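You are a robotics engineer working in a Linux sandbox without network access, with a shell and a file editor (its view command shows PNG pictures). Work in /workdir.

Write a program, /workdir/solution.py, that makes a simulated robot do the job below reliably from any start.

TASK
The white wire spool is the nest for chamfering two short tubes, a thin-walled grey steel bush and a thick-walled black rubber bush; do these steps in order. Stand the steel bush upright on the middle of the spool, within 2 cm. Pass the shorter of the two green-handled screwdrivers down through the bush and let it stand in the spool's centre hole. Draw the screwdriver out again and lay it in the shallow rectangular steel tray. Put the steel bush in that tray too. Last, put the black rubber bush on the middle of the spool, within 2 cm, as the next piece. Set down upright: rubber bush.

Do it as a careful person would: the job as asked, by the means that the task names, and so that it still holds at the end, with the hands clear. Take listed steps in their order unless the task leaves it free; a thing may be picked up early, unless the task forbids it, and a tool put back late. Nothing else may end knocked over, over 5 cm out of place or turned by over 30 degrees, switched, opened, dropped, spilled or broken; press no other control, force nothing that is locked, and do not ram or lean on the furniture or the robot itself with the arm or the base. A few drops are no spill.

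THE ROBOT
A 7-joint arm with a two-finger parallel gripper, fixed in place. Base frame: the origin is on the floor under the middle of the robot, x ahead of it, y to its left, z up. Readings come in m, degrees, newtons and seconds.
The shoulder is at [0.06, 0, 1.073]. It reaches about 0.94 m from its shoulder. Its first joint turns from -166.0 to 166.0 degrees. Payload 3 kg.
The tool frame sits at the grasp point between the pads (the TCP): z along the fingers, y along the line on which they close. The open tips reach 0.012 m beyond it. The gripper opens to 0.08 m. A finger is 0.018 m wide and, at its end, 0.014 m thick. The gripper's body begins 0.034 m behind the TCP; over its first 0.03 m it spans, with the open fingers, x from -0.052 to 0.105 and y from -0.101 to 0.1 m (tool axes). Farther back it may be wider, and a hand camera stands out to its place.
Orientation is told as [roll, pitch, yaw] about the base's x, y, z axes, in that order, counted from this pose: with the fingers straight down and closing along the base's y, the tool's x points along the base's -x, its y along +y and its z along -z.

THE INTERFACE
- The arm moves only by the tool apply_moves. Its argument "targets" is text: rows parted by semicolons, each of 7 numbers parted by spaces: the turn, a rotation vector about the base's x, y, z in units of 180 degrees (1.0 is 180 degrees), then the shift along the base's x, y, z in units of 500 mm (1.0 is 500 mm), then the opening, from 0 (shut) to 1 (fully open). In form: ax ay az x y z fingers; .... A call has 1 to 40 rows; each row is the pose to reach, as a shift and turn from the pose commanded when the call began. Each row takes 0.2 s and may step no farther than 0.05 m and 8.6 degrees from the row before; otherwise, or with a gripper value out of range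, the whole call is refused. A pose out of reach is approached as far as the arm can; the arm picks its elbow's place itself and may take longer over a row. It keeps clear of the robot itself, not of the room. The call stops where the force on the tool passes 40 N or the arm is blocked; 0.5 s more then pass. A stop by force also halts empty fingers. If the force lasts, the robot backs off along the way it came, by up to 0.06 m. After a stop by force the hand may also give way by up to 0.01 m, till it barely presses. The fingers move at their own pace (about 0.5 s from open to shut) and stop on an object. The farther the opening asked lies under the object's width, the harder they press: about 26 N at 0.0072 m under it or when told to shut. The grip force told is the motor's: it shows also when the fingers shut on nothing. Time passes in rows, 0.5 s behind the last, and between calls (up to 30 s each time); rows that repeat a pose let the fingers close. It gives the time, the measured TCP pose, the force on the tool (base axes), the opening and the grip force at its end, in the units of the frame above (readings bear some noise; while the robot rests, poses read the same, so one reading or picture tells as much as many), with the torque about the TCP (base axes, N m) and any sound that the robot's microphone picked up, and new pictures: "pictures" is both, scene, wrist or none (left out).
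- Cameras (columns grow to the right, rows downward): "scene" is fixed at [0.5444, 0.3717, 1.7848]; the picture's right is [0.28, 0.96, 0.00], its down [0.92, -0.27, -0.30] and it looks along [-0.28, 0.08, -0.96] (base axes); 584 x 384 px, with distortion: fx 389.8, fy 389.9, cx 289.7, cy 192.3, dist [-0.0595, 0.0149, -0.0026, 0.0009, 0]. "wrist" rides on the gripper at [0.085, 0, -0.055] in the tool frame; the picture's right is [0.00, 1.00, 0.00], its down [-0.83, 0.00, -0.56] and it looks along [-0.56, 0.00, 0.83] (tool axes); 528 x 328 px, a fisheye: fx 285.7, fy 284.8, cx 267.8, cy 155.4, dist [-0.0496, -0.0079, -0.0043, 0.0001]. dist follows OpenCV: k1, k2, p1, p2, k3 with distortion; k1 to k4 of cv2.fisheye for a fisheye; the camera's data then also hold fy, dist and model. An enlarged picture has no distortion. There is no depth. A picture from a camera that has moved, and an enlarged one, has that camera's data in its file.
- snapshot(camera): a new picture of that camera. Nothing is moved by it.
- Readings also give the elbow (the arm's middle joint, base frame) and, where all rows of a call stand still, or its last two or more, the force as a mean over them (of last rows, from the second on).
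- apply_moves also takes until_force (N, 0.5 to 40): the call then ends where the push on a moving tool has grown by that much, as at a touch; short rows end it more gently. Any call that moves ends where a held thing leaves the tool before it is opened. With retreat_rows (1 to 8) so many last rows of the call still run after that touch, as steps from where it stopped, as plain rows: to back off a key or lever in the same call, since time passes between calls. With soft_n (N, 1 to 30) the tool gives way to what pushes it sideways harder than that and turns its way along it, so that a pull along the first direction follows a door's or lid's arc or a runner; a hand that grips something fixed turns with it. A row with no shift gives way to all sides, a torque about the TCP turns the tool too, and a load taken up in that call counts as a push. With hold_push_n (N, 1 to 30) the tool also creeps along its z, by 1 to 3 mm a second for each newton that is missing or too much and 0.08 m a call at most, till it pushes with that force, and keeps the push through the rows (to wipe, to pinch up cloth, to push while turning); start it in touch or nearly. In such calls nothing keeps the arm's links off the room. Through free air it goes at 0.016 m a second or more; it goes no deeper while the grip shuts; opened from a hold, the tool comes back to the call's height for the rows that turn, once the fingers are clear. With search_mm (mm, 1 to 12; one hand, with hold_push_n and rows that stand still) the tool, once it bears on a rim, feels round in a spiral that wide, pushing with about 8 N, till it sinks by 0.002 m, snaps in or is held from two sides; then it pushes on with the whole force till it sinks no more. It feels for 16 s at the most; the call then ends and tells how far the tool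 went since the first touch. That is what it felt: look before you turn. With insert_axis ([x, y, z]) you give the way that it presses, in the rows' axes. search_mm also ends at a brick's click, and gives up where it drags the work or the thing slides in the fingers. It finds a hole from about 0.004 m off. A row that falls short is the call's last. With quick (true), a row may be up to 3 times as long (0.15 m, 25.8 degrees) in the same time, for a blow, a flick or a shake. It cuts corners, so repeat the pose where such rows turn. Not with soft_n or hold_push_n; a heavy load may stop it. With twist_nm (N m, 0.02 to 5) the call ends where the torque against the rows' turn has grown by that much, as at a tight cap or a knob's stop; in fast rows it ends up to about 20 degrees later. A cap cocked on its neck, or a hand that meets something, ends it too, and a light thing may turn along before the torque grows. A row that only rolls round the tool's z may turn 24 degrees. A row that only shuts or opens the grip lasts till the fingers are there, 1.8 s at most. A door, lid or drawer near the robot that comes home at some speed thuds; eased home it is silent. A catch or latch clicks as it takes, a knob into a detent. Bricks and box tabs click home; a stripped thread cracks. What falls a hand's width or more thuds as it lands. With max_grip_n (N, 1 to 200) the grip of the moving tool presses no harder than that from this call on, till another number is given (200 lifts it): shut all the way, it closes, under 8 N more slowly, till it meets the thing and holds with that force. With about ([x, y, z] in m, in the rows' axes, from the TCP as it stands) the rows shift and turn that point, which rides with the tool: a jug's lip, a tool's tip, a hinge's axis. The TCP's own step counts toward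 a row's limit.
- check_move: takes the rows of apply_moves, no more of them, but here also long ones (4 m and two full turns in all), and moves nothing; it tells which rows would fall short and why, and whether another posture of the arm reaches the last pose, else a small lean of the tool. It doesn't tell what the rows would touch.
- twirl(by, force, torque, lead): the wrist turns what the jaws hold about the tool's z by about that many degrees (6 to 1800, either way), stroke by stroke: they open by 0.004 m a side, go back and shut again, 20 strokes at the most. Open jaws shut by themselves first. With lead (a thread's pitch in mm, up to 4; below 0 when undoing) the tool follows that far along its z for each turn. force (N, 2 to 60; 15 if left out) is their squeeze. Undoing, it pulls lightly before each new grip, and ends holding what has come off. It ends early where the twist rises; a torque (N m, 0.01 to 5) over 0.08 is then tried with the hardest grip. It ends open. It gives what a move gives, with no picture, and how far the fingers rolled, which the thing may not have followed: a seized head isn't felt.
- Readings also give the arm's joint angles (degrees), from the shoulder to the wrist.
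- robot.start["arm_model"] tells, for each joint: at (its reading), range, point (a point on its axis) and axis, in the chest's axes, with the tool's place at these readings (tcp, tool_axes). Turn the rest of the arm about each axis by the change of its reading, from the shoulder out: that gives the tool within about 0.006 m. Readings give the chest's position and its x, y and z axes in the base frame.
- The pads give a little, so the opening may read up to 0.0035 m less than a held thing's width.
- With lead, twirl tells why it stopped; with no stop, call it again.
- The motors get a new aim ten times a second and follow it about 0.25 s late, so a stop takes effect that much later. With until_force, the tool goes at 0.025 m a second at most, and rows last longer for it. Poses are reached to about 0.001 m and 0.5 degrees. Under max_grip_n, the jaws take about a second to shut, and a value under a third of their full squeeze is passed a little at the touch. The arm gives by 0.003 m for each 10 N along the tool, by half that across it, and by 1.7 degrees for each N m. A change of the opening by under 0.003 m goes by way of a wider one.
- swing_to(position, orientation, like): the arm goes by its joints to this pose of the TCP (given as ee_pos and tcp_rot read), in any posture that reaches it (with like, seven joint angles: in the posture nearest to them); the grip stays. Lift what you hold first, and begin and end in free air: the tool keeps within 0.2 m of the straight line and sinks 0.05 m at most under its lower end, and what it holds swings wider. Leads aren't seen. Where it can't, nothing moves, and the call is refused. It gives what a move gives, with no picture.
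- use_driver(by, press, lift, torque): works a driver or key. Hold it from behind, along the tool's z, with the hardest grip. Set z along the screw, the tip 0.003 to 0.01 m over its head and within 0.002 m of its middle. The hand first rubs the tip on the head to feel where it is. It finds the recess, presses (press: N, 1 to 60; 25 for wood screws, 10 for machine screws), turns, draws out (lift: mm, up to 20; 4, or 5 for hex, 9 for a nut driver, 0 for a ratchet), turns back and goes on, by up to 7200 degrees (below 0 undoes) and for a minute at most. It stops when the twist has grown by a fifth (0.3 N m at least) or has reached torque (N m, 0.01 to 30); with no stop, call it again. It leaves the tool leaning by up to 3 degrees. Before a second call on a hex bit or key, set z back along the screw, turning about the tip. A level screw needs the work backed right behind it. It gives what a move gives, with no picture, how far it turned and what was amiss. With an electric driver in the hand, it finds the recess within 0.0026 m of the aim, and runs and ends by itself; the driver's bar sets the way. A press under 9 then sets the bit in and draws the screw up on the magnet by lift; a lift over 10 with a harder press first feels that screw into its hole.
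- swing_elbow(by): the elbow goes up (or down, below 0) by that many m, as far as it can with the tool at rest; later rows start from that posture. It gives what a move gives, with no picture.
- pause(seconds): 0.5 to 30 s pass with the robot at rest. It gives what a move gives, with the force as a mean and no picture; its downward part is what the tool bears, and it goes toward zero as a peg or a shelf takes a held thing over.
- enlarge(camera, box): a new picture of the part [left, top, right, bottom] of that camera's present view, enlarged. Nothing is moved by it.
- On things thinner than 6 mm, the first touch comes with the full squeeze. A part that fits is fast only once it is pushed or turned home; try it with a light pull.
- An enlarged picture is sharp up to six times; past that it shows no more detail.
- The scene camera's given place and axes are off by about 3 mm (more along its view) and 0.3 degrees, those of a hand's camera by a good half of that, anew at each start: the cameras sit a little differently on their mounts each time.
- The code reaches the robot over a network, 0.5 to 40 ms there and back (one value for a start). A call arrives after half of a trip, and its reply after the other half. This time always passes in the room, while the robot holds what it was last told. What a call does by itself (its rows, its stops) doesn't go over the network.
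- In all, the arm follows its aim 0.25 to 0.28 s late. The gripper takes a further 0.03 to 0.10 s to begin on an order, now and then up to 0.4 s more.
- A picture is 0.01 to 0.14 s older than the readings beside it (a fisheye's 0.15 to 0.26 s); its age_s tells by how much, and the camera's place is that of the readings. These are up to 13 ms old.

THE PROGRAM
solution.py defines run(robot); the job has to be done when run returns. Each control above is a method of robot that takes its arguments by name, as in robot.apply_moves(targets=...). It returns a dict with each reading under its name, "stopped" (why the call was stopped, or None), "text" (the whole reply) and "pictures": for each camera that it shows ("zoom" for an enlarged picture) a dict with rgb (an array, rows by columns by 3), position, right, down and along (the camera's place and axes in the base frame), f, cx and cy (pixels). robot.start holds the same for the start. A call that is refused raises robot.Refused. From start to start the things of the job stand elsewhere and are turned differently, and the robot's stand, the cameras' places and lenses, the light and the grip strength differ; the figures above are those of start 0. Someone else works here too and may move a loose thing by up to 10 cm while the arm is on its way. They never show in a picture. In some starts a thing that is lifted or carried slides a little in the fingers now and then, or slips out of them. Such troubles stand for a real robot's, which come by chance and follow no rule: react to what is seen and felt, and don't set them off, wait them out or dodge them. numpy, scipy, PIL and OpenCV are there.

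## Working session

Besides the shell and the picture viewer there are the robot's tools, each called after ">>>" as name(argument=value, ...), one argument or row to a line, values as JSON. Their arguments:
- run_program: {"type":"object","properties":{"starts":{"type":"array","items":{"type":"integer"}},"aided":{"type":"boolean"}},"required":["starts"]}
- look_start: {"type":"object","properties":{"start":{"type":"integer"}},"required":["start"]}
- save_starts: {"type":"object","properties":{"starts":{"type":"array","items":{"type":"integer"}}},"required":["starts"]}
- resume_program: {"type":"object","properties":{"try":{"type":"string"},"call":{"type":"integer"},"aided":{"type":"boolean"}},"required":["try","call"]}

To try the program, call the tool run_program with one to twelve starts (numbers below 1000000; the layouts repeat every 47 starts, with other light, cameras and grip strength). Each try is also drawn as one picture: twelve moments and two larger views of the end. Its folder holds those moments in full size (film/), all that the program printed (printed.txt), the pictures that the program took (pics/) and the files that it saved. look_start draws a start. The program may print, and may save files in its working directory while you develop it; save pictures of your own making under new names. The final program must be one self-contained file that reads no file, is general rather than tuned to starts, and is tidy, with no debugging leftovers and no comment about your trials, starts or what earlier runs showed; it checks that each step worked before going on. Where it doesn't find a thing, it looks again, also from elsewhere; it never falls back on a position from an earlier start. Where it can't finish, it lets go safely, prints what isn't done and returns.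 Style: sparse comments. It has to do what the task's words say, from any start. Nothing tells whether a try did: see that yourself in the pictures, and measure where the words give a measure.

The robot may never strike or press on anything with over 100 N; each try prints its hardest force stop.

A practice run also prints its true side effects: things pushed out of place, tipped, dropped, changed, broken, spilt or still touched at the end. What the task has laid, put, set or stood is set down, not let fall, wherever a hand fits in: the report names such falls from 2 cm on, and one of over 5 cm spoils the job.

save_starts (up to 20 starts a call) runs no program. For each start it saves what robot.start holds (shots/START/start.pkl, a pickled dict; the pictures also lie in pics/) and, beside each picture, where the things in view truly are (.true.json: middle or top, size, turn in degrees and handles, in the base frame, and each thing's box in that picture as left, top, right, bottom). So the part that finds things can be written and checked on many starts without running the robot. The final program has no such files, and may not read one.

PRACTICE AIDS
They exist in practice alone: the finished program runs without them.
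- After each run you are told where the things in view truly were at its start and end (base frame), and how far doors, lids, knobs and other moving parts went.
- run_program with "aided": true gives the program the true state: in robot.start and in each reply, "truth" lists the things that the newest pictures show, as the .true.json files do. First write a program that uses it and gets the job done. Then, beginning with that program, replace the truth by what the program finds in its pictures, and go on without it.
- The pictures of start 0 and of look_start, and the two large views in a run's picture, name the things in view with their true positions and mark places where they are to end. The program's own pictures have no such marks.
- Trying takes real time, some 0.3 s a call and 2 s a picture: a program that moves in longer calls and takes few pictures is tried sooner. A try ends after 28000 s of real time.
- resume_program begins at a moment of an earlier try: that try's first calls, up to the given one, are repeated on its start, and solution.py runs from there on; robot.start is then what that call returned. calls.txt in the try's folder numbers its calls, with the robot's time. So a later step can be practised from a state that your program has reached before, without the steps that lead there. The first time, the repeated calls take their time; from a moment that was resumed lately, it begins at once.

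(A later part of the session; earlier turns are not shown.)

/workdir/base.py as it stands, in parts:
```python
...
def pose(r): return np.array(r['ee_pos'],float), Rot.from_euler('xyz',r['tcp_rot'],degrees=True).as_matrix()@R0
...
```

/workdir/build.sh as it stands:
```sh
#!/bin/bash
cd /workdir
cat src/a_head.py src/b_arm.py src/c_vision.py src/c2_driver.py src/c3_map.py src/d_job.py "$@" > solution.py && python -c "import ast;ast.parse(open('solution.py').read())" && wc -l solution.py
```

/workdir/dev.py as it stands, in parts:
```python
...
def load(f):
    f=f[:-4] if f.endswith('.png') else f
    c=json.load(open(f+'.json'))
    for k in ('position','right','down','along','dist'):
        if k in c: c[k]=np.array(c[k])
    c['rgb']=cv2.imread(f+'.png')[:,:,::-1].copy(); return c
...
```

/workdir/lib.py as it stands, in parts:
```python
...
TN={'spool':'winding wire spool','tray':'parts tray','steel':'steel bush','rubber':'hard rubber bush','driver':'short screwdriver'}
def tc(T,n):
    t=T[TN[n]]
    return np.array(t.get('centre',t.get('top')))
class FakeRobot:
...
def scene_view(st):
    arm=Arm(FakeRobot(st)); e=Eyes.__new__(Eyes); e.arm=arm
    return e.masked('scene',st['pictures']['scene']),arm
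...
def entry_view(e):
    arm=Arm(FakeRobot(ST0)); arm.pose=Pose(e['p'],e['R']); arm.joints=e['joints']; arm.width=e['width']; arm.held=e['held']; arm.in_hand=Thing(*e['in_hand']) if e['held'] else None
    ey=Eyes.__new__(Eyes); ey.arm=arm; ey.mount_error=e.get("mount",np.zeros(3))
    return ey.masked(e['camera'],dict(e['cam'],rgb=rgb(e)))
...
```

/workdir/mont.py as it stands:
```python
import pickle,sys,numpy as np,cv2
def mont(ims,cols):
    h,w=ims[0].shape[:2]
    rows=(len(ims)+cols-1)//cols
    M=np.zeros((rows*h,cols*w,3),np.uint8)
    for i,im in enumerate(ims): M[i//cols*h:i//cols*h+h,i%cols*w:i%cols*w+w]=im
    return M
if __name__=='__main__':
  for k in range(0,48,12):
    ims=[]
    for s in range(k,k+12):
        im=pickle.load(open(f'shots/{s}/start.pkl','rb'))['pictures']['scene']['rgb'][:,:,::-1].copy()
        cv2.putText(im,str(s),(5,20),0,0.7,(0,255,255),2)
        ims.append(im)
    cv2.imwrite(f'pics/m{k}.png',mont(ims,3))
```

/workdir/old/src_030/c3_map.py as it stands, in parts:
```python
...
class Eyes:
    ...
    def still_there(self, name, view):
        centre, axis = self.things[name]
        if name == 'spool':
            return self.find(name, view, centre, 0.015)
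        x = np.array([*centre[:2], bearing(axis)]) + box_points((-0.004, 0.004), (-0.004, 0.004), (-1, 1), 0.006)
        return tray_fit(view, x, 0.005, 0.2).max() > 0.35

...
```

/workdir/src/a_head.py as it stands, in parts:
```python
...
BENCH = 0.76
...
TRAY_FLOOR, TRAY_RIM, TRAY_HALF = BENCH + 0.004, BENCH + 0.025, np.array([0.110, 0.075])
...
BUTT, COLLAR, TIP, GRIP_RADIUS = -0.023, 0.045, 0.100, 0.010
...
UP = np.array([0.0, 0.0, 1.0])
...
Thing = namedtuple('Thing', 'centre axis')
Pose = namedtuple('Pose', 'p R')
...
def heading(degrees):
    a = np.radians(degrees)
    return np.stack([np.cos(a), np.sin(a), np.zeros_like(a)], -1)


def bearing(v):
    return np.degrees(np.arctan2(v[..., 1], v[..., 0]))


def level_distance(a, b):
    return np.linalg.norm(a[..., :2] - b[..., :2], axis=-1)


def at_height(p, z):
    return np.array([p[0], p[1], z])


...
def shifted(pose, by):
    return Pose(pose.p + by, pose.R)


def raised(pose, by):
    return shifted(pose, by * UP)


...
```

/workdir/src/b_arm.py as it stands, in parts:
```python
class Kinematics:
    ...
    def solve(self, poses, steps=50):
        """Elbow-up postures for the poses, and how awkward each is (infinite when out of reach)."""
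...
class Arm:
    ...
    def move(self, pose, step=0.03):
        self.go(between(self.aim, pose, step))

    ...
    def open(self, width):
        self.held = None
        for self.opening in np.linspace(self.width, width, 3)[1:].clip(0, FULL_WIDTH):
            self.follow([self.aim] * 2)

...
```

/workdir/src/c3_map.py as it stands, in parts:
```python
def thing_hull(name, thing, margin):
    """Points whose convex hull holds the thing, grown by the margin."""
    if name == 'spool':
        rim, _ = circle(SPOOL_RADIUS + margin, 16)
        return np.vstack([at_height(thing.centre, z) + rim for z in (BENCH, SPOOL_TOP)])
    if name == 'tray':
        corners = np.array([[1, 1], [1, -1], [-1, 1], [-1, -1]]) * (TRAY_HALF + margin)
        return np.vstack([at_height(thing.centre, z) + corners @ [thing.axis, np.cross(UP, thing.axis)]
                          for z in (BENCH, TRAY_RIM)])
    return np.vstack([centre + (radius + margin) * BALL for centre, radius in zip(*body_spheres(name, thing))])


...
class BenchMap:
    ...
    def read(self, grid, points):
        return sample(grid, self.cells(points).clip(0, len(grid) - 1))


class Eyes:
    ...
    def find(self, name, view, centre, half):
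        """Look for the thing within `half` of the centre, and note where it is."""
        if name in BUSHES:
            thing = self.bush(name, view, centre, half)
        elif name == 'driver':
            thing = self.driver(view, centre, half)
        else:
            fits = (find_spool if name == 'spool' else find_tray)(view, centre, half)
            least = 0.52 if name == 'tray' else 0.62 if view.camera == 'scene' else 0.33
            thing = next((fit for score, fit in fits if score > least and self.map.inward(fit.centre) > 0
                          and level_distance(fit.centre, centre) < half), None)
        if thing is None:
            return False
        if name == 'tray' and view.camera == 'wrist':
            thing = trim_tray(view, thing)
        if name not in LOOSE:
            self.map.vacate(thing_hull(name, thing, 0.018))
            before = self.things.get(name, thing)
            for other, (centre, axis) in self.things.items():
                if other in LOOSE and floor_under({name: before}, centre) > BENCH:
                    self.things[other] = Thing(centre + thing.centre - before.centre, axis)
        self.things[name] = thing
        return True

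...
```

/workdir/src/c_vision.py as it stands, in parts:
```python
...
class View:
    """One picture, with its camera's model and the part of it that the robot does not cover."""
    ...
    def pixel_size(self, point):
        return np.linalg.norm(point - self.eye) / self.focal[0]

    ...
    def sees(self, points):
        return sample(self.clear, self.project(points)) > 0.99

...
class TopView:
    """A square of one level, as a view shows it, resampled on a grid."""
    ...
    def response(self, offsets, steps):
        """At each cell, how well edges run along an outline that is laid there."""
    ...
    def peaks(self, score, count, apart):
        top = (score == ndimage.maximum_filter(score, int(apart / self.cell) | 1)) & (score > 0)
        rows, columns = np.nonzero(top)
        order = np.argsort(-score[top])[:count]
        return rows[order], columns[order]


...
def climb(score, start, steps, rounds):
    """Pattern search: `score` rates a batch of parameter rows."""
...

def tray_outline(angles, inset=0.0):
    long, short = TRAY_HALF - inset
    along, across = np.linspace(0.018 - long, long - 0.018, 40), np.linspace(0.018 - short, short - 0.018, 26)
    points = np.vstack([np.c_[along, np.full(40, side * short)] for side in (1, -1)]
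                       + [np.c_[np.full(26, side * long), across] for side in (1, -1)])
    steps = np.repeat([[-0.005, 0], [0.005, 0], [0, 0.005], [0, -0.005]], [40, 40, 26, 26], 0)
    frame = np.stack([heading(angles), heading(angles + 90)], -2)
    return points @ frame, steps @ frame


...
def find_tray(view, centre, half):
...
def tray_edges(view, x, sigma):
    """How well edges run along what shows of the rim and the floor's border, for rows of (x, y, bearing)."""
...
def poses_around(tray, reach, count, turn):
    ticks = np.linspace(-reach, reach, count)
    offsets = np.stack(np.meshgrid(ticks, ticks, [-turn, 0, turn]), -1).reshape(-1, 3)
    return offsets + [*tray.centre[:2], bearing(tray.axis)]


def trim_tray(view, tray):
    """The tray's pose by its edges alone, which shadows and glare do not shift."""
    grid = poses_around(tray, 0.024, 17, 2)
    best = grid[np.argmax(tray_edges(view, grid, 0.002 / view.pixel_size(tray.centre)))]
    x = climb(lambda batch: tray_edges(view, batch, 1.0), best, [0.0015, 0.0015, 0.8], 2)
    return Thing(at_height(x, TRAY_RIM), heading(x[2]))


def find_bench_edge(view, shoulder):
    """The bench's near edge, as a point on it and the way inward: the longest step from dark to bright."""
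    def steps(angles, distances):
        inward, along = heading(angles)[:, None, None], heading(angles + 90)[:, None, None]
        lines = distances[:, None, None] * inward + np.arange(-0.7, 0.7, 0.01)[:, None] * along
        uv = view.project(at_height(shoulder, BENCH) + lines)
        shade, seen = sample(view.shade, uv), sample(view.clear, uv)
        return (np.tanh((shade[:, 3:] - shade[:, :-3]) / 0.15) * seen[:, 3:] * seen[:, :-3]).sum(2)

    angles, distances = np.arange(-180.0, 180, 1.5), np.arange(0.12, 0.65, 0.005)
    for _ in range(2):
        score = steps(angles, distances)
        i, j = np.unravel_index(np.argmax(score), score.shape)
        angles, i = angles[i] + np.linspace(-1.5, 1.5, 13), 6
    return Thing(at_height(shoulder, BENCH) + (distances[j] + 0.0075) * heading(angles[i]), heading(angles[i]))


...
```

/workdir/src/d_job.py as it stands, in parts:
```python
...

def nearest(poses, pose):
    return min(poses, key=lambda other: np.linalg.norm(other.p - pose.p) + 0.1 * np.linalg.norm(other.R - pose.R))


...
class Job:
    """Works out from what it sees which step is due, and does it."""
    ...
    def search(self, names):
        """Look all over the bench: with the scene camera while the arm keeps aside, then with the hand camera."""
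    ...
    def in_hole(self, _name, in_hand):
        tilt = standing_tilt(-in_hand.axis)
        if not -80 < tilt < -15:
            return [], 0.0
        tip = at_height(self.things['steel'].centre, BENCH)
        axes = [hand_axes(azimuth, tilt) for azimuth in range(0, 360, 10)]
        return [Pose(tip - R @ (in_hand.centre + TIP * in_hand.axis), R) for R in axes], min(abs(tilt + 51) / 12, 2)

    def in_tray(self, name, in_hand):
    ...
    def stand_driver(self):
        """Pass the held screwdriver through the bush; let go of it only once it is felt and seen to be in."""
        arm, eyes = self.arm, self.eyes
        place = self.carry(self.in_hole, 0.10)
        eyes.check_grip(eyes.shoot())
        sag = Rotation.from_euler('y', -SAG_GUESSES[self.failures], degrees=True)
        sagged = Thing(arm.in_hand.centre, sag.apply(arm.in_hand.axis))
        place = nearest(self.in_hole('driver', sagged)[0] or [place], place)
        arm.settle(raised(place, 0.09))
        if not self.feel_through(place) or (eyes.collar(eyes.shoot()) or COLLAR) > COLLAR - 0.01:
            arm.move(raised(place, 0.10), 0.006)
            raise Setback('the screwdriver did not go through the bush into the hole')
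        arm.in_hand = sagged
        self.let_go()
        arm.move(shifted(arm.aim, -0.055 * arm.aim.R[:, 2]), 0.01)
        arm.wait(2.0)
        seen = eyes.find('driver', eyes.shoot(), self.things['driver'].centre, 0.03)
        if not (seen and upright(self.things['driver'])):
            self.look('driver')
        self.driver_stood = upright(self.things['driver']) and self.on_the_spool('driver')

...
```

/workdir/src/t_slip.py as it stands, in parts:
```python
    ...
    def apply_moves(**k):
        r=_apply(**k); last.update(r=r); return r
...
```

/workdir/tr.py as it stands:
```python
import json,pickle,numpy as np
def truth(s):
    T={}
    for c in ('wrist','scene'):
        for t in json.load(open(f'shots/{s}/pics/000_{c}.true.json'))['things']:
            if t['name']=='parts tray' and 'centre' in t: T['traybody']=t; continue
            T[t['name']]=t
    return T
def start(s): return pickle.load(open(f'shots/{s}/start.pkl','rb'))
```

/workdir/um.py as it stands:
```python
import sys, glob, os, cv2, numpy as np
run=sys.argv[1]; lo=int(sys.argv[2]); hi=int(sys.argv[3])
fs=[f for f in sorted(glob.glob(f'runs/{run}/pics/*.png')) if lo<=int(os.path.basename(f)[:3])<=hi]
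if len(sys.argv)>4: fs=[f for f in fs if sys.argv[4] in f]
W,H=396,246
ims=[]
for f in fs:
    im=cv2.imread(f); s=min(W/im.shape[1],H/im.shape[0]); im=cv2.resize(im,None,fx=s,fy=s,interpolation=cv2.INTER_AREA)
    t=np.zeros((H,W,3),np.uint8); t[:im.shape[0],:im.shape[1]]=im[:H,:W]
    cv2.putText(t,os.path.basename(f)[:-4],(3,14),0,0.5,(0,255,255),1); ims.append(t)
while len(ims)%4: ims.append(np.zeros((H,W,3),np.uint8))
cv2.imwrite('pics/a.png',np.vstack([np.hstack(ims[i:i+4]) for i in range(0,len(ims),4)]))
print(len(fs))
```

```bash
cd /workdir && ls runs/037_start371/pics | grep png | grep -v zoom | sort -n | tr '\n' ' '; python um.py 037_start371 100 235 wrist
cat > solution.py <<'EOF'
def run(robot):
    s=robot.start
    print(s['ee_pos'],s['tcp_rot'],s['joint angles'],s.get('elbow'))
    print(s['arm_model']['range'] if 'arm_model' in s else '')
    for rows in ('0 0 0 0 0 0.05 0.5;0 0 0 0 0 0.1 0.5;0 0 0 0 0 0.2 0.5;0 0 0 0 0 0.3 0.5','0 0 0 0.05 0 0.05 0.5;0 0 0 0.1 0 0.1 0.5'):
        print(robot.check_move(targets=rows)['text'])
    r=robot.apply_moves(targets=';'.join(f'0 0 0 0 0 {0.024*k:.3f} 0.5' for k in range(1,13)))
    print(r['text'])
EOF
```

```text
000_scene.png 000_wrist.png 006_scene.png 011_scene.png 016_wrist.png 020_wrist.png 024_wrist.png 027_wrist.png 031_wrist.png 034_wrist.png 039_wrist.png 044_wrist.png 049_wrist.png 053_wrist.png 059_wrist.png 071_wrist.png 083_wrist.png 087_wrist.png 091_wrist.png 102_wrist.png 108_wrist.png 115_wrist.png 186_wrist.png 189_wrist.png 193_wrist.png 197_scene.png 201_scene.png 204_wrist.png 207_wrist.png 211_wrist.png 214_wrist.png 217_wrist.png 221_wrist.png 224_wrist.png 227_wrist.png 231_wrist.png 234_wrist.png 238_wrist.png 242_wrist.png 249_wrist.png 252_wrist.png 265_wrist.png 268_wrist.png 271_wrist.png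 282_wrist.png 293_wrist.png 296_wrist.png 301_wrist.png 310_wrist.png 323_wrist.png 327_wrist.png 331_wrist.png 341_wrist.png 355_wrist.png 359_wrist.png 362_wrist.png 365_wrist.png 16
```

View /workdir/pics/a.png

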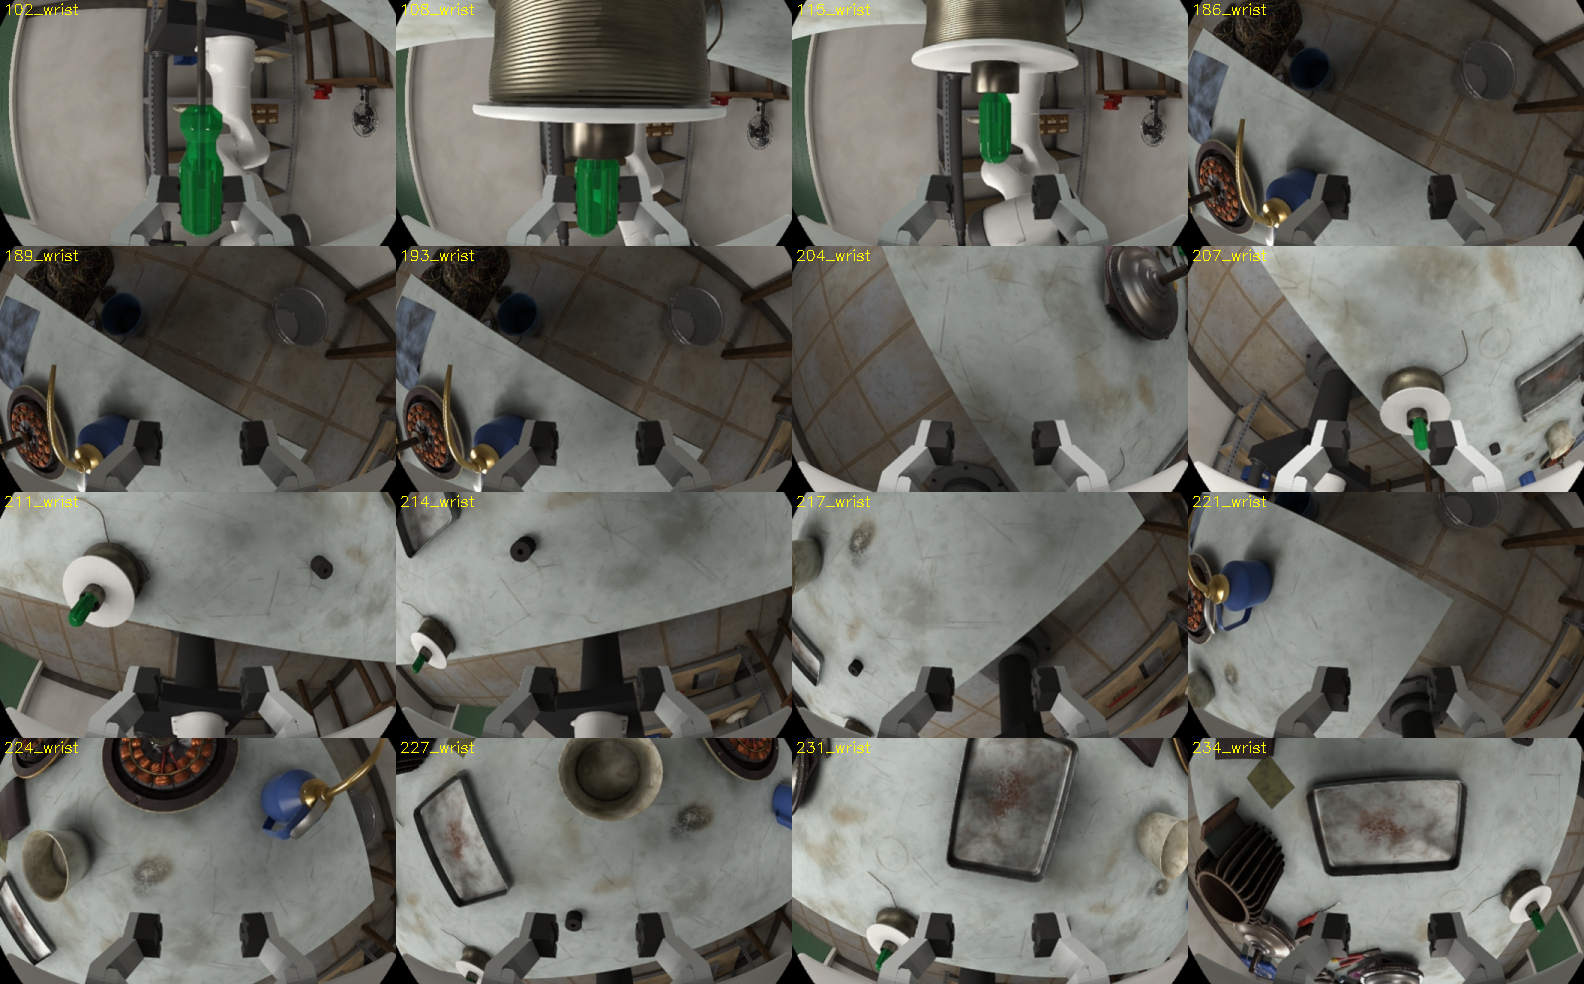

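>>> resume_program(
  try="037_start371",
  call=93,
)

```text
start 371: the program ran to its end; ended at 154 s after 3 calls; force stops 0; side effects: none; picture: runs/038_start371/film.png
truly, at the start (base frame, m): steel bush middle [0.657, 0.119, 0.77], turned 46.0 degrees; winding wire spool middle [0.519, 0.267, 0.788], turned 111.0 degrees; short screwdriver middle [0.558, 0.513, 0.77], turned -66.0 degrees; parts tray top [0.816, 0.121, 0.764], turned -177.0 degrees; hard rubber bush middle [0.625, -0.042, 0.773], turned -73.0 degrees; winding wire middle [0.578, 0.262, 0.767]
truly, at the end (base frame, m): steel bush middle [0.52, 0.268, 0.826], turned 62.0 degrees; winding wire spool middle [0.519, 0.267, 0.788], turned 111.0 degrees; short screwdriver middle [0.521, 0.269, 0.821], turned 174.0 degrees; parts tray top [0.816, 0.121, 0.764], turned -177.0 degrees; hard rubber bush middle [0.625, -0.042, 0.773], turned -73.0 degrees; winding wire middle [0.578, 0.262, 0.767]; parts tray middle [0.816, 0.121, 0.772], turned -177.0 degrees; grey fan top cover middle [0.808, 0.572, 0.833], turned 130.0 degrees; grey fan stator middle [0.808, 0.572, 0.853], turned 130.0 degrees; grey fan bottom cover middle [0.808, 0.572, 0.794], turned 130.0 degrees; combination pliers middle [0.901, 0.514, 0.767], turned -144.0 degrees; combination pliers handle middle [0.919, 0.508, 0.767], turned to 0.0 degrees (shut 0.0, open 32.0); notebook middle [0.84, 0.609, 0.768], turned 50.0 degrees
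truly, parts that move: tare key slides from 0 (shut) to 2 (open) mm: -0 at the start, -0 to -0 on the way, -0 at the end; combination pliers handle turns from 0 (shut) to 32 (open) degrees: 0 at the start, 0 to 0 on the way, 0 at the end
[0.5708, 0.288, 0.8877] [-0.4, -60.1, -159.5] [20.6, 77.3, 21.8, 26.2, -8.6, 137.2, -165.4] [0.3542, 0.145, 1.0695]
[[-164.0, 164.0], [-99.0, 99.0], [-164.0, 164.0], [6.0, 174.0], [-164.0, 164.0], [-33.0, 179.0], [-209.0, 119.0]]
would fall short: row 2, 3, 4 (row 2: the arm is stretched; short by 0.025 m and 0.0 degrees; no clear posture reaches the last pose from here; it does with the tool turned by [17.0, -16.0, -18.0] degrees about the base axes)
would fall short: row 1, 2 (row 1: the arm is stretched; short by 0.036 m and 0.0 degrees; no clear posture reaches the last pose from here; it does with the tool turned by [10.0, -28.0, 0.0] degrees about the base axes)
t: 153.6
ee_pos: [0.5701, 0.2878, 0.9229]
tcp_rot: [-0.4, -60.2, -159.5]
force: [0.8, -0.3, -0.5]
ft_torque: [0.0, -0.01, 0.0]
gripper_width: 0.04
gripper_force: 0.0
joint angles: [21.0, 74.5, 20.0, 25.9, -6.4, 140.1, -165.2]
elbow: [0.355, 0.1425, 1.0829]
out of reach, approached as far as the arm can: row 4 (row 4: the arm is stretched; short by 0.012 m and 0.0 degrees)
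joints allow a turn about the tool's z of: [290.0, -40.0]
chest position: [0.0, 0.0001, 1.0731]
chest axes: [[1.0, 0.0, 0.0], [0.0, 1.0, 0.0], [0.0, 0.0, 1.0]]
```

```bash
cd /workdir && ./build.sh >/dev/null; cat > t61.py <<'EOF'
from lib import *
from PIL import Image
import re,os
def pic(f):
    d=json.load(open(f)); d['rgb']=np.array(Image.open(f[:-4]+'png').convert('RGB')); return d
files={}
for f in glob.glob('runs/*_start*/pics/000_scene.json'):
    n=int(re.search(r'start(\d+)',f).group(1)); files.setdefault(n,f)
for f in glob.glob('shots/*/pics/000_scene.json'): files[int(f.split('/')[1])]=f
out=[]
part=int(sys.argv[1])
for n in sorted(files)[part::2]:
    st=start(n%47); st['pictures']={'scene':pic(files[n])}
    v,arm=scene_view(st); T=truth(n%47)
    ed=find_bench_edge(v,arm.kinematics.shoulder); mid=ed.centre+.3*ed.axis
    tr=tc(T,'tray'); C=[]
    for sc,th in find_tray(v,mid,.9):
        if (th.centre-ed.centre)@ed.axis<0: continue
        t=trim_tray(v,th); x=np.array([[*t.centre[:2],bearing(t.axis)]])
        p,s=tray_outline(x[:,2],.002); seen=v.sees(p+at_height(x[0],TRAY_RIM)).mean()
        C.append((sc,level_distance(th.centre,tr),tray_edges(v,x,1.0)[0],tray_edges(v,x,.7)[0],seen,level_distance(t.centre,tr)))
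    out.append((n,C))
pickle.dump(out,open(f't61_{part}.pkl','wb'))
EOF
(python t61.py 0 & python t61.py 1; wait); python - <<'EOF'
import pickle,numpy as np
np.set_printoptions(precision=2,suppress=True,linewidth=200)
o=sum([pickle.load(open(f'/workdir/t61_{k}.pkl','rb')) for k in (0,1)],[])
G=[];B=[]
for n,C in o:
    g=[c for c in C if c[5]<.025]; b=[c for c in C if c[5]>.08]
    if g: G.append((n,*max(g,key=lambda c:c[0]+c[2])))
    else: print('none',n)
    B+=[(n,*c) for c in b]
G=np.array(G);B=np.array(B); print(len(G),len(B))
print(G[np.argsort(G[:,1])[:8]]); print(G[np.argsort(G[:,3])[:8]]); print(np.quantile(G[:,[2,6]],[.5,.9,1],axis=0)*1e3)
print('false'); print(B[np.argsort(-B[:,1])[:8]]); print(B[np.argsort(-B[:,3])[:8]])
EOF
```

```text
none 313
none 361
none 367
167 198
[[355.     0.35   0.03   0.74   0.69   1.     0.01]
 [371.     0.47   0.01   0.67   0.65   1.     0.01]
 [294.     0.54   0.     0.65   0.66   1.     0.  ]
 [363.     0.58   0.01   0.75   0.74   1.     0.01]
 [ 38.     0.59   0.     0.63   0.6    1.     0.  ]
 [290.     0.61   0.     0.59   0.58   1.     0.  ]
 [ 52.     0.63   0.     0.61   0.58   1.     0.  ]
 [  5.     0.64   0.01   0.58   0.59   1.     0.01]]
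[[335.     0.83   0.01   0.51   0.46   1.     0.  ]
 [326.     0.96   0.01   0.51   0.49   1.     0.01]
 [ 29.     0.9    0.01   0.52   0.53   1.     0.01]
 [ 50.     0.78   0.01   0.52   0.52   1.     0.  ]
 [338.     1.     0.     0.52   0.52   1.     0.  ]
 [ 44.     0.76   0.01   0.52   0.51   1.     0.01]
 [362.     0.85   0.     0.52   0.55   1.     0.  ]
 [ 12.     0.79   0.     0.52   0.52   1.     0.01]]
[[ 5.19  4.86]
 [10.79 10.  ]
 [28.16 15.12]]
false
[[109.     0.74   0.34   0.31   0.27   0.76   0.34]
 [312.     0.73   0.28   0.28   0.26   1.     0.29]
 [372.     0.66   0.33   0.29   0.27   0.96   0.34]
 [334.     0.62   0.27   0.27   0.24   1.     0.27]
 [ 39.     0.6    0.31   0.22   0.2    1.     0.33]
 [312.     0.58   0.29   0.28   0.26   1.     0.29]
 [344.     0.54   0.43   0.35   0.32   0.7    0.43]
 [ 39.     0.54   0.56   0.34   0.32   1.     0.57]]
[[  3.     0.34   0.79   0.37   0.34   1.     0.79]
 [ 26.     0.29   0.86   0.37   0.34   1.     0.85]
 [  3.     0.12   0.56   0.36   0.33   1.     0.58]
 [352.     0.15   0.73   0.35   0.33   1.     0.74]
 [ 26.     0.08   0.69   0.35   0.32   1.     0.68]
 [344.     0.54   0.43   0.35   0.32   0.7    0.43]
 [ 39.     0.54   0.56   0.34   0.32   1.     0.57]
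 [ 26.     0.34   0.84   0.34   0.33   1.     0.83]]
```

```bash
cd /workdir && python - <<'EOF'
p='src/c_vision.py'; s=open(p).read()
a=s.index('def tray_outline'); b=s.index('def find_bench_edge')
s=s[:a]+'''def tray_outline(angles, inset):
    long, short = TRAY_HALF - inset
    along, across = np.linspace(0.018 - long, long - 0.018, 40), np.linspace(0.018 - short, short - 0.018, 26)
    points = np.vstack([np.c_[along, np.full(40, side * short)] for side in (1, -1)]
                       + [np.c_[np.full(26, side * long), across] for side in (1, -1)])
    steps = np.repeat([[-0.005, 0], [0.005, 0], [0, 0.005], [0, -0.005]], [40, 40, 26, 26], 0)
    frame = np.stack([heading(angles), heading(angles + 90)], -2)
    return points @ frame, steps @ frame


def tray_fit(view, x, sigma, least_seen=0.75):
    """How well edges run along the rim and round the floor, for rows of (x, y, bearing)."""
    total = seen = 0
    for inset, z, weight in ((0.002, TRAY_RIM, 0.58), (0.0065, TRAY_FLOOR, 0.42)):
        points, steps = tray_outline(x[:, 2], inset)
        match, _, clear = view.match(points + np.c_[x[:, :2], [z] * len(x)][:, None], steps, sigma)
        total, seen = total + weight * (match * clear).mean(1), seen + weight * clear.mean(1)
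    return total / np.maximum(seen, least_seen)


def rows_around(point, angle, reach, count, turn):
    ticks = np.linspace(-reach, reach, count)
    return np.stack(np.meshgrid(ticks, ticks, [-turn, 0, turn]), -1).reshape(-1, 3) + [*point[:2], angle]


def find_tray(view, centre, half):
    top = TopView(view, at_height(centre, TRAY_RIM - 0.005), half + 0.15, 0.005)
    angles = np.arange(0.0, 180, 4)
    responses = np.array([top.response(*outline) for outline in zip(*tray_outline(angles, 0.002))])
    rows, columns = top.peaks(responses.max(0), 6, 0.04)
    found = []
    for point, angle in zip(top.points[rows, columns], angles[responses.argmax(0)[rows, columns]]):
        grid = rows_around(point, angle, 0.024, 17, 2)
        x = grid[np.argmax(tray_fit(view, grid, 0.002 / view.pixel_size(point)))]
        x = climb(lambda batch: tray_fit(view, batch, 1.0), x, [0.0015, 0.0015, 0.8], 2)
        found.append((tray_fit(view, x[None], 1.0)[0], Thing(at_height(x, TRAY_RIM), heading(x[2]))))
    return sorted(found, key=lambda item: -item[0])


'''+s[b:]
open(p,'w').write(s)
p='src/c3_map.py'; s=open(p).read()
s=s.replace('''        if name == 'spool':
            return self.find(name, view, self.things[name].centre, 0.015)
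        return tray_edges(view, poses_around(self.things[name], 0.004, 5, 1), 1.0).max() > 0.45
''','''        centre, axis = self.things[name]
        if name == 'spool':
            return self.find(name, view, centre, 0.015)
        return tray_fit(view, rows_around(centre, bearing(axis), 0.004, 5, 1), 1.0, 0.15).max() > 0.45
''')
s=s.replace('''        if name == 'tray' and view.camera == 'wrist':
            thing = trim_tray(view, thing)
''','').replace("least = 0.52 if name == 'tray'","least = 0.42 if name == 'tray'")
open(p,'w').write(s)
EOF
cat > t62.py <<'EOF'
from lib import *
from PIL import Image
import re,os
def pic(f):
    d=json.load(open(f)); d['rgb']=np.array(Image.open(f[:-4]+'png').convert('RGB')); return d
files={}
for f in glob.glob('runs/*_start*/pics/000_scene.json'):
    n=int(re.search(r'start(\d+)',f).group(1)); files.setdefault(n,f)
for f in glob.glob('shots/*/pics/000_scene.json'): files[int(f.split('/')[1])]=f
out=[]
part=int(sys.argv[1])
for n in sorted(files)[part::2]:
    st=start(n%47); st['pictures']={'scene':pic(files[n])}
    v,arm=scene_view(st); T=truth(n%47)
    ed=find_bench_edge(v,arm.kinematics.shoulder); mid=ed.centre+.3*ed.axis
    tr=tc(T,'tray'); t=time.time()
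    C=[(sc,level_distance(th.centre,tr)) for sc,th in find_tray(v,mid,.9) if (th.centre-ed.centre)@ed.axis>0]
    out.append(('scene',n,0,C,time.time()-t))
D=pickle.load(open('t53.pkl','rb'))
def tru(e):
    t=[t for t in e['truth'] if t['name']=='parts tray'][-1]
    c=t.get('top',t.get('centre')); return np.array([c[0],c[1],t.get('yaw',t.get('turn'))],float)
for r,i,e,en in D[part::2]:
    v=entry_view(en); x=tru(en); ray=v.axes[:,2]; c=v.eye+ray*(BENCH-v.eye[2])/ray[2]; t=time.time()
    C=[(sc,level_distance(th.centre,x)) for sc,th in find_tray(v,c,.22) if level_distance(th.centre,c)<.22]
    out.append(('wrist' if e>=0 else 'sweep',r,i,C,time.time()-t))
pickle.dump(out,open(f't61_{part}.pkl','wb'))
EOF
(python t62.py 0 & python t62.py 1; wait); cat > t63.py <<'EOF'
import pickle,numpy as np
np.set_printoptions(precision=3,suppress=True,linewidth=200)
o=sum([pickle.load(open(f'/workdir/t61_{k}.pkl','rb')) for k in (0,1)],[])
for kind in ('scene','wrist','sweep'):
    O=[r for r in o if r[0]==kind]; print(kind,len(O),'time',np.mean([r[4] for r in O]))
    top=[(r[1],r[2],*np.round(r[3][0],3)) for r in O if r[3]]
    print(' lowest',sorted(top,key=lambda t:t[2])[:7]); print(' worst err',sorted(top,key=lambda t:-t[3])[:7])
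    print(' err',np.quantile([t[3] for t in top],[.5,.9,.97]))
    print(' false',sorted([(r[1],r[2],*np.round(c,2)) for r in O for c in r[3] if c[1]>.06],key=lambda t:-t[2])[:6])
EOF
python t63.py | sed 's/np.float64//g'
```

```text
scene 170 time 1.2948640136157765
 lowest [(367, 0, (0.275), (0.709)), (313, 0, (0.337), (0.523)), (44, 0, (0.5), (0.009)), (335, 0, (0.506), (0.006)), (326, 0, (0.513), (0.006)), (29, 0, (0.518), (0.013)), (338, 0, (0.521), (0.005))]
 worst err [(367, 0, (0.275), (0.709)), (313, 0, (0.337), (0.523)), (32, 0, (0.618), (0.015)), (319, 0, (0.63), (0.013)), (29, 0, (0.518), (0.013)), (45, 0, (0.704), (0.013)), (4, 0, (0.598), (0.012))]
 err [0.005 0.009 0.013]
 false [(111, 0, (0.39), (0.66)), (6, 0, (0.37), (0.68)), (26, 0, (0.37), (0.85)), (3, 0, (0.37), (0.79)), (350, 0, (0.37), (0.62)), (3, 0, (0.36), (0.58))]
wrist 228 time 0.6051997291414362
 lowest [('011_start15', 51, (0.517), (0.003)), ('012_start11', 41, (0.525), (0.007)), ('016_start3', 37, (0.531), (0.006)), ('029_start30', 68, (0.536), (0.002)), ('016_start41', 33, (0.537), (0.005)), ('017_start22', 63, (0.54), (0.003)), ('017_start26', 62, (0.543), (0.002))]
 worst err [('018_start35', 55, (0.568), (0.013)), ('021_start285', 63, (0.556), (0.011)), ('029_start295', 66, (0.581), (0.007)), ('012_start11', 41, (0.525), (0.007)), ('020_start27', 57, (0.613), (0.007)), ('012_start25', 40, (0.593), (0.006)), ('010_start17', 65, (0.64), (0.006))]
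 err [0.002 0.003 0.006]
 false [('018_start37', 26, (0.42), (0.07)), ('011_start17', 17, (0.37), (0.15)), ('012_start6', 35, (0.37), (0.15)), ('017_start16', 35, (0.37), (0.15)), ('029_start11', 17, (0.37), (0.14)), ('021_start289', 35, (0.36), (0.14))]
sweep 16 time 0.6145632863044739
 lowest [('035_start355', 11, (0.24), (0.345)), ('035_start355', 10, (0.247), (0.673)), ('036_start355', 11, (0.247), (0.343)), ('036_start355', 10, (0.248), (0.533)), ('035_start355', 5, (0.252), (0.452)), ('035_start355', 7, (0.252), (0.558)), ('036_start355', 7, (0.26), (0.557))]
 worst err [('035_start355', 9, (0.291), (0.908)), ('036_start355', 9, (0.311), (0.868)), ('035_start355', 10, (0.247), (0.673)), ('036_start355', 8, (0.415), (0.665)), ('035_start355', 8, (0.401), (0.663)), ('035_start355', 7, (0.252), (0.558)), ('036_start355', 7, (0.26), (0.557))]
 err [0.52 0.77 0.89]
 false [('036_start355', 8, (0.42), (0.66)), ('035_start355', 8, (0.4), (0.66)), ('035_start355', 4, (0.33), (0.42)), ('036_start355', 4, (0.33), (0.42)), ('036_start355', 9, (0.31), (0.87)), ('035_start355', 9, (0.29), (0.91))]
```

```bash
cd /workdir && sed -i "s/least = 0.42 if name == 'tray'/least = 0.45 if name == 'tray'/" src/c3_map.py && python - <<'EOF'
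p='src/d_job.py'; s=open(p).read()
s=s.replace('''        return [Pose(tip - R @ (in_hand.centre + TIP * in_hand.axis), R) for R in axes], min(abs(tilt + 51) / 12, 2)
''','''        poses = [Pose(tip - R @ (in_hand.centre + TIP * in_hand.axis), R) for R in axes]
        leaving = self.arm.kinematics.solve([raised(backed_off(pose), 0.07) for pose in poses])[1]
        return poses, min(abs(tilt + 51) / 12, 2) + 0.3 * leaving
''')
s=s.replace("arm.move(shifted(arm.aim, -0.055 * arm.aim.R[:, 2]), 0.01)","arm.move(backed_off(arm.aim), 0.01)")
s=s.replace('''def nearest(poses, pose):''','''def backed_off(pose):
    return shifted(pose, -0.055 * pose.R[:, 2])


def nearest(poses, pose):''')
open(p,'w').write(s)
EOF
cat > t64.py <<'EOF'
from lib import *
from PIL import Image
def pic(f):
    d=json.load(open(f)); d['rgb']=np.array(Image.open(f[:-4]+'png').convert('RGB')); return d
for n in (16,20,24,27,31,34,186,189,221,224,227,231,234):
    v=View('wrist',pic(f'runs/037_start371/pics/{n:03d}_wrist.json')); ray=v.axes[:,2]; c=v.eye+ray*(BENCH-v.eye[2])/ray[2]
    sc,t=find_tray(v,c,.22)[0]; print(n,'%.2f'%sc,t.centre,'%.3f'%level_distance(t.centre,np.array([.816,.121])))
cv2.imwrite('pics/a.png',np.hstack([cv2.imread(glob.glob(f'runs/*_start{n}/pics/000_scene.png')[0]) for n in (313,361,367)]))
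rows=[]
for n in range(47):
    st=start(n); T=truth(n); j=Job.__new__(Job); j.arm=Arm(FakeRobot(st))
    if TN['spool'] not in T: continue
    c=tc(T,'spool'); j.things={'steel':Thing(at_height(c,.825),UP)}
    row=[n]
    for ang in (25,35,45):
        ih=Thing(np.array([-.003,0,.006]),np.array([np.cos(np.radians(ang)),0,np.sin(np.radians(ang))]))
        poses,b=j.in_hole('driver',ih); k=j.arm.kinematics.solve(poses+[raised(p,.09) for p in poses])[1]; k=np.maximum(k[:36],k[36:])
        row+=[np.isfinite(k).sum(),np.isfinite(k+b).sum(),(k+b).min()]
    rows.append(row)
R=np.array(rows); print(R.min(0),R.mean(0),R.max(0),sep='\n')
EOF
python t64.py
```

```text
16 0.29 [0.8   0.606 0.785] 0.485
20 0.33 [0.8   0.59  0.785] 0.470
24 0.32 [ 0.344 -0.218  0.785] 0.581
27 0.67 [0.804 0.115 0.785] 0.013
31 0.39 [ 0.254 -0.456  0.785] 0.805
34 0.35 [ 0.477 -0.716  0.785] 0.903
186 0.30 [ 0.907 -0.58   0.785] 0.706
189 0.30 [ 0.908 -0.58   0.785] 0.707
221 0.34 [ 0.281 -0.668  0.785] 0.953
224 0.31 [ 0.958 -0.226  0.785] 0.375
227 0.66 [0.819 0.124 0.785] 0.004
231 0.56 [0.816 0.13  0.785] 0.009
234 0.77 [0.818 0.121 0.785] 0.002
[ 0.    14.    11.     1.298 15.    13.     0.452 22.    21.     0.604]
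[23.    22.468 19.383  1.378 23.468 20.596  0.505 26.681 24.404  0.637]
[46.    27.    26.     1.477 26.    26.     0.61  36.    28.     0.715]
```

View /workdir/pics/a.png

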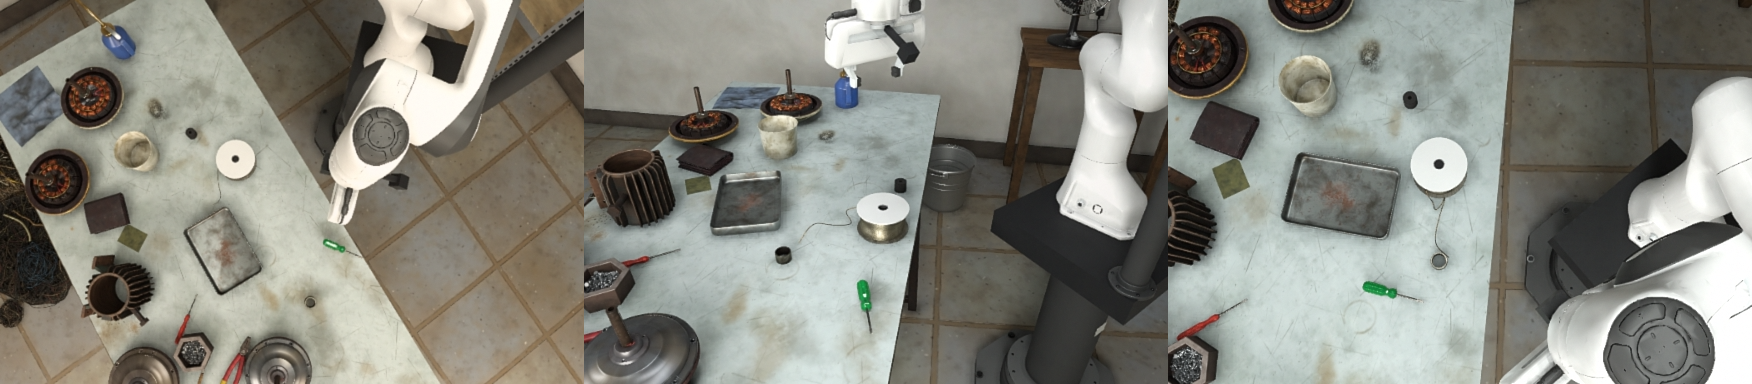

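```bash
cd /workdir && cat > t65.py <<'EOF'
from lib import *
from PIL import Image
def pic(f):
    d=json.load(open(f)); d['rgb']=np.array(Image.open(f[:-4]+'png').convert('RGB')); return d
for n in (313,361,367):
    v=View('scene',pic(glob.glob(f'runs/*_start{n}/pics/000_scene.json')[0])); ed=find_bench_edge(v,np.array([.06,0,1.073])); tr=tc(truth(n%47),'tray')
    print(n,[('%.2f'%sc,'%.3f'%level_distance(t.centre,tr)) for sc,t in find_tray(v,ed.centre+.3*ed.axis,.9)[:3]])
EOF
python t65.py; ./build.sh src/t_log.py; diff old/src_037/d_job.py src/d_job.py
```

```text
313 [('0.50', '0.006'), ('0.36', '0.580'), ('0.33', '0.622')]
361 [('0.52', '0.002'), ('0.52', '0.002'), ('0.38', '0.921')]
367 [('0.61', '0.005'), ('0.32', '0.609'), ('0.30', '0.451')]
1984 solution.py
12a13,16
> def backed_off(pose):
>     return shifted(pose, -0.055 * pose.R[:, 2])
> 
> 
379c383,385
<         return [Pose(tip - R @ (in_hand.centre + TIP * in_hand.axis), R) for R in axes], min(abs(tilt + 51) / 12, 2)
---
>         poses = [Pose(tip - R @ (in_hand.centre + TIP * in_hand.axis), R) for R in axes]
>         leaving = self.arm.kinematics.solve([raised(backed_off(pose), 0.07) for pose in poses])[1]
>         return poses, min(abs(tilt + 51) / 12, 2) + 0.3 * leaving
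580c586
<         arm.move(shifted(arm.aim, -0.055 * arm.aim.R[:, 2]), 0.01)
---
>         arm.move(backed_off(arm.aim), 0.01)
```

>>> run_program(
  starts=[371,355,361,368],
  aided=true,
)

```text
start 371: the program ran to its end; ended at 232 s after 169 calls; force stops 0; side effects: none; picture: runs/039_start371/film.png
truly, at the start (base frame, m): steel bush middle [0.657, 0.119, 0.77], turned 46.0 degrees; winding wire spool middle [0.519, 0.267, 0.788], turned 111.0 degrees; short screwdriver middle [0.558, 0.513, 0.77], turned -66.0 degrees; parts tray top [0.816, 0.121, 0.764], turned -177.0 degrees; hard rubber bush middle [0.625, -0.042, 0.773], turned -73.0 degrees; winding wire middle [0.578, 0.262, 0.767]
truly, at the end (base frame, m): steel bush middle [0.783, 0.081, 0.774], turned -26.0 degrees; winding wire spool middle [0.519, 0.267, 0.788], turned 111.0 degrees; short screwdriver middle [0.817, 0.123, 0.774], turned 4.0 degrees; parts tray top [0.816, 0.121, 0.764], turned -177.0 degrees; hard rubber bush middle [0.518, 0.269, 0.829], turned -43.0 degrees; parts tray middle [0.816, 0.121, 0.772], turned -177.0 degrees; plastic tub middle [0.85, -0.16, 0.803], turned 90.0 degrees; slot insulating paper middle [1.0, 0.038, 0.76], its own corners [[1.046, 0.023, 0.76], [1.005, 0.086, 0.76], [0.954, 0.053, 0.76], [0.995, -0.009, 0.76]], 100% lying open; finned motor housing middle [1.092, 0.165, 0.827], turned 90.0 degrees; leather wallet middle [1.028, -0.062, 0.774], turned 76.0 degrees; winding wire middle [0.578, 0.262, 0.767]; thin screwdriver middle [0.971, 0.326, 0.766], turned -143.0 degrees
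truly, parts that move: tare key slides from 0 (shut) to 2 (open) mm: -0 at the start, -0 to -0 on the way, -0 at the end; combination pliers handle turns from 0 (shut) to 32 (open) degrees: 0 at the start, 0 to 0 on the way, 0 at the end

start 355: the program ran to its end; ended at 249 s after 182 calls; force stops 0; side effects: none; picture: runs/039_start355/film.png
truly, at the start (base frame, m): steel bush middle [0.205, 0.583, 0.77], turned 134.0 degrees; winding wire spool middle [0.293, 0.453, 0.787], turned -34.0 degrees; short screwdriver middle [0.09, 0.716, 0.77], turned -30.0 degrees; parts tray top [0.482, 0.647, 0.764], turned -4.0 degrees; hard rubber bush middle [0.637, 0.333, 0.773], turned -82.0 degrees; winding wire middle [0.188, 0.445, 0.76]
truly, at the end (base frame, m): steel bush middle [0.444, 0.611, 0.774], turned 64.0 degrees; winding wire spool middle [0.293, 0.453, 0.787], turned -34.0 degrees; short screwdriver middle [0.483, 0.651, 0.774], turned -4.0 degrees; parts tray top [0.482, 0.647, 0.764], turned -4.0 degrees; hard rubber bush middle [0.294, 0.453, 0.828], turned -51.0 degrees; parts tray middle [0.482, 0.647, 0.772], turned -4.0 degrees; slot insulating paper middle [0.68, 0.734, 0.76], its own corners [[0.723, 0.756, 0.76], [0.65, 0.771, 0.76], [0.637, 0.712, 0.76], [0.711, 0.697, 0.76]], 100% lying open; plastic tub middle [0.714, 0.488, 0.803], turned 135.0 degrees; winding wire middle [0.188, 0.445, 0.76]; finned motor housing middle [0.655, 0.888, 0.827], turned 135.0 degrees; leather wallet middle [0.771, 0.683, 0.774], turned 121.0 degrees; thin screwdriver middle [0.456, 0.917, 0.766], turned -98.0 degrees; hexagonal pot middle [0.409, 0.996, 0.78], turned 141.0 degrees
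truly, parts that move: combination pliers handle turns from 0 (shut) to 32 (open) degrees: 0 at the start, 0 to 0 on the way, 0 at the end; tare key slides from 0 (shut) to 2 (open) mm: -0 at the start, -0 to -0 on the way, -0 at the end

start 361: the program ran to its end; ended at 257 s after 181 calls; force stops 0; side effects: none; picture: runs/039_start361/film.png
truly, at the start (base frame, m): steel bush middle [0.27, 0.709, 0.77], turned -131.0 degrees; winding wire spool middle [0.24, 0.485, 0.787], turned -169.0 degrees; short screwdriver middle [0.064, 0.645, 0.77], turned 154.0 degrees; parts tray top [0.486, 0.695, 0.764], turned 154.0 degrees; hard rubber bush middle [0.337, 0.364, 0.773], turned -103.0 degrees; winding wire middle [0.301, 0.567, 0.776]; parts tray middle [0.486, 0.695, 0.772], turned 154.0 degrees
truly, at the end (base frame, m): steel bush middle [0.502, 0.644, 0.774], turned -81.0 degrees; winding wire spool middle [0.24, 0.485, 0.787], turned -169.0 degrees; short screwdriver middle [0.487, 0.696, 0.774], turned -1.0 degrees; parts tray top [0.486, 0.695, 0.764], turned 154.0 degrees; hard rubber bush middle [0.24, 0.486, 0.828], turned -86.0 degrees; parts tray middle [0.486, 0.695, 0.772], turned 154.0 degrees; plastic tub middle [0.679, 0.523, 0.803], turned 135.0 degrees; slot insulating paper middle [0.645, 0.769, 0.76], its own corners [[0.688, 0.791, 0.76], [0.614, 0.806, 0.76], [0.602, 0.748, 0.76], [0.675, 0.732, 0.76]], 100% lying open; winding wire middle [0.301, 0.567, 0.776]; leather wallet middle [0.736, 0.718, 0.774], turned 121.0 degrees; finned motor housing middle [0.62, 0.924, 0.827], turned 135.0 degrees; thin screwdriver middle [0.421, 0.952, 0.766], turned -98.0 degrees; burnt fan stator middle [0.905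, 0.665, 0.837], turned 155.0 degrees
truly, parts that move: combination pliers handle turns from 0 (shut) to 32 (open) degrees: 0 at the start, 0 to 0 on the way, 0 at the end

start 368: the program ran to its end; ended at 341 s after 258 calls; force stops 0; side effects: none; picture: runs/039_start368/film.png
truly, at the start (base frame, m): steel bush middle [0.223, 0.504, 0.77], turned 153.0 degrees; winding wire spool middle [0.322, 0.445, 0.787], turned 36.0 degrees; short screwdriver middle [-0.017, 0.817, 0.77], turned -133.0 degrees; parts tray top [0.581, 0.631, 0.764], turned -37.0 degrees; hard rubber bush middle [0.455, 0.299, 0.773], turned -43.0 degrees; winding wire middle [0.289, 0.352, 0.74]
truly, at the end (base frame, m): steel bush middle [0.586, 0.58, 0.774], turned 48.0 degrees; winding wire spool middle [0.322, 0.445, 0.787], turned 36.0 degrees; short screwdriver middle [0.583, 0.632, 0.774], turned -11.0 degrees; parts tray top [0.581, 0.631, 0.764], turned -37.0 degrees; hard rubber bush middle [0.32, 0.444, 0.828], turned -10.0 degrees; parts tray middle [0.581, 0.631, 0.772], turned -37.0 degrees; plastic tub middle [0.75, 0.523, 0.803], turned 135.0 degrees; slot insulating paper middle [0.716, 0.769, 0.76], its own corners [[0.758, 0.791, 0.76], [0.685, 0.806, 0.76], [0.673, 0.748, 0.76], [0.746, 0.732, 0.76]], 100% lying open; leather wallet middle [0.806, 0.718, 0.774], turned 121.0 degrees; finned motor housing middle [0.691, 0.924, 0.827], turned 135.0 degrees; winding wire middle [0.289, 0.352, 0.74]
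truly, parts that move: combination pliers handle turns from 0 (shut) to 32 (open) degrees: 0 at the start, 0 to 0 on the way, 0 at the end; tare key slides from 0 (shut) to 2 (open) mm: -0 at the start, -0 to -0 on the way, -0 at the end
the short screwdriver slipped out of the fingers; trying again
the rubber bush slipped out of the fingers; trying again
```

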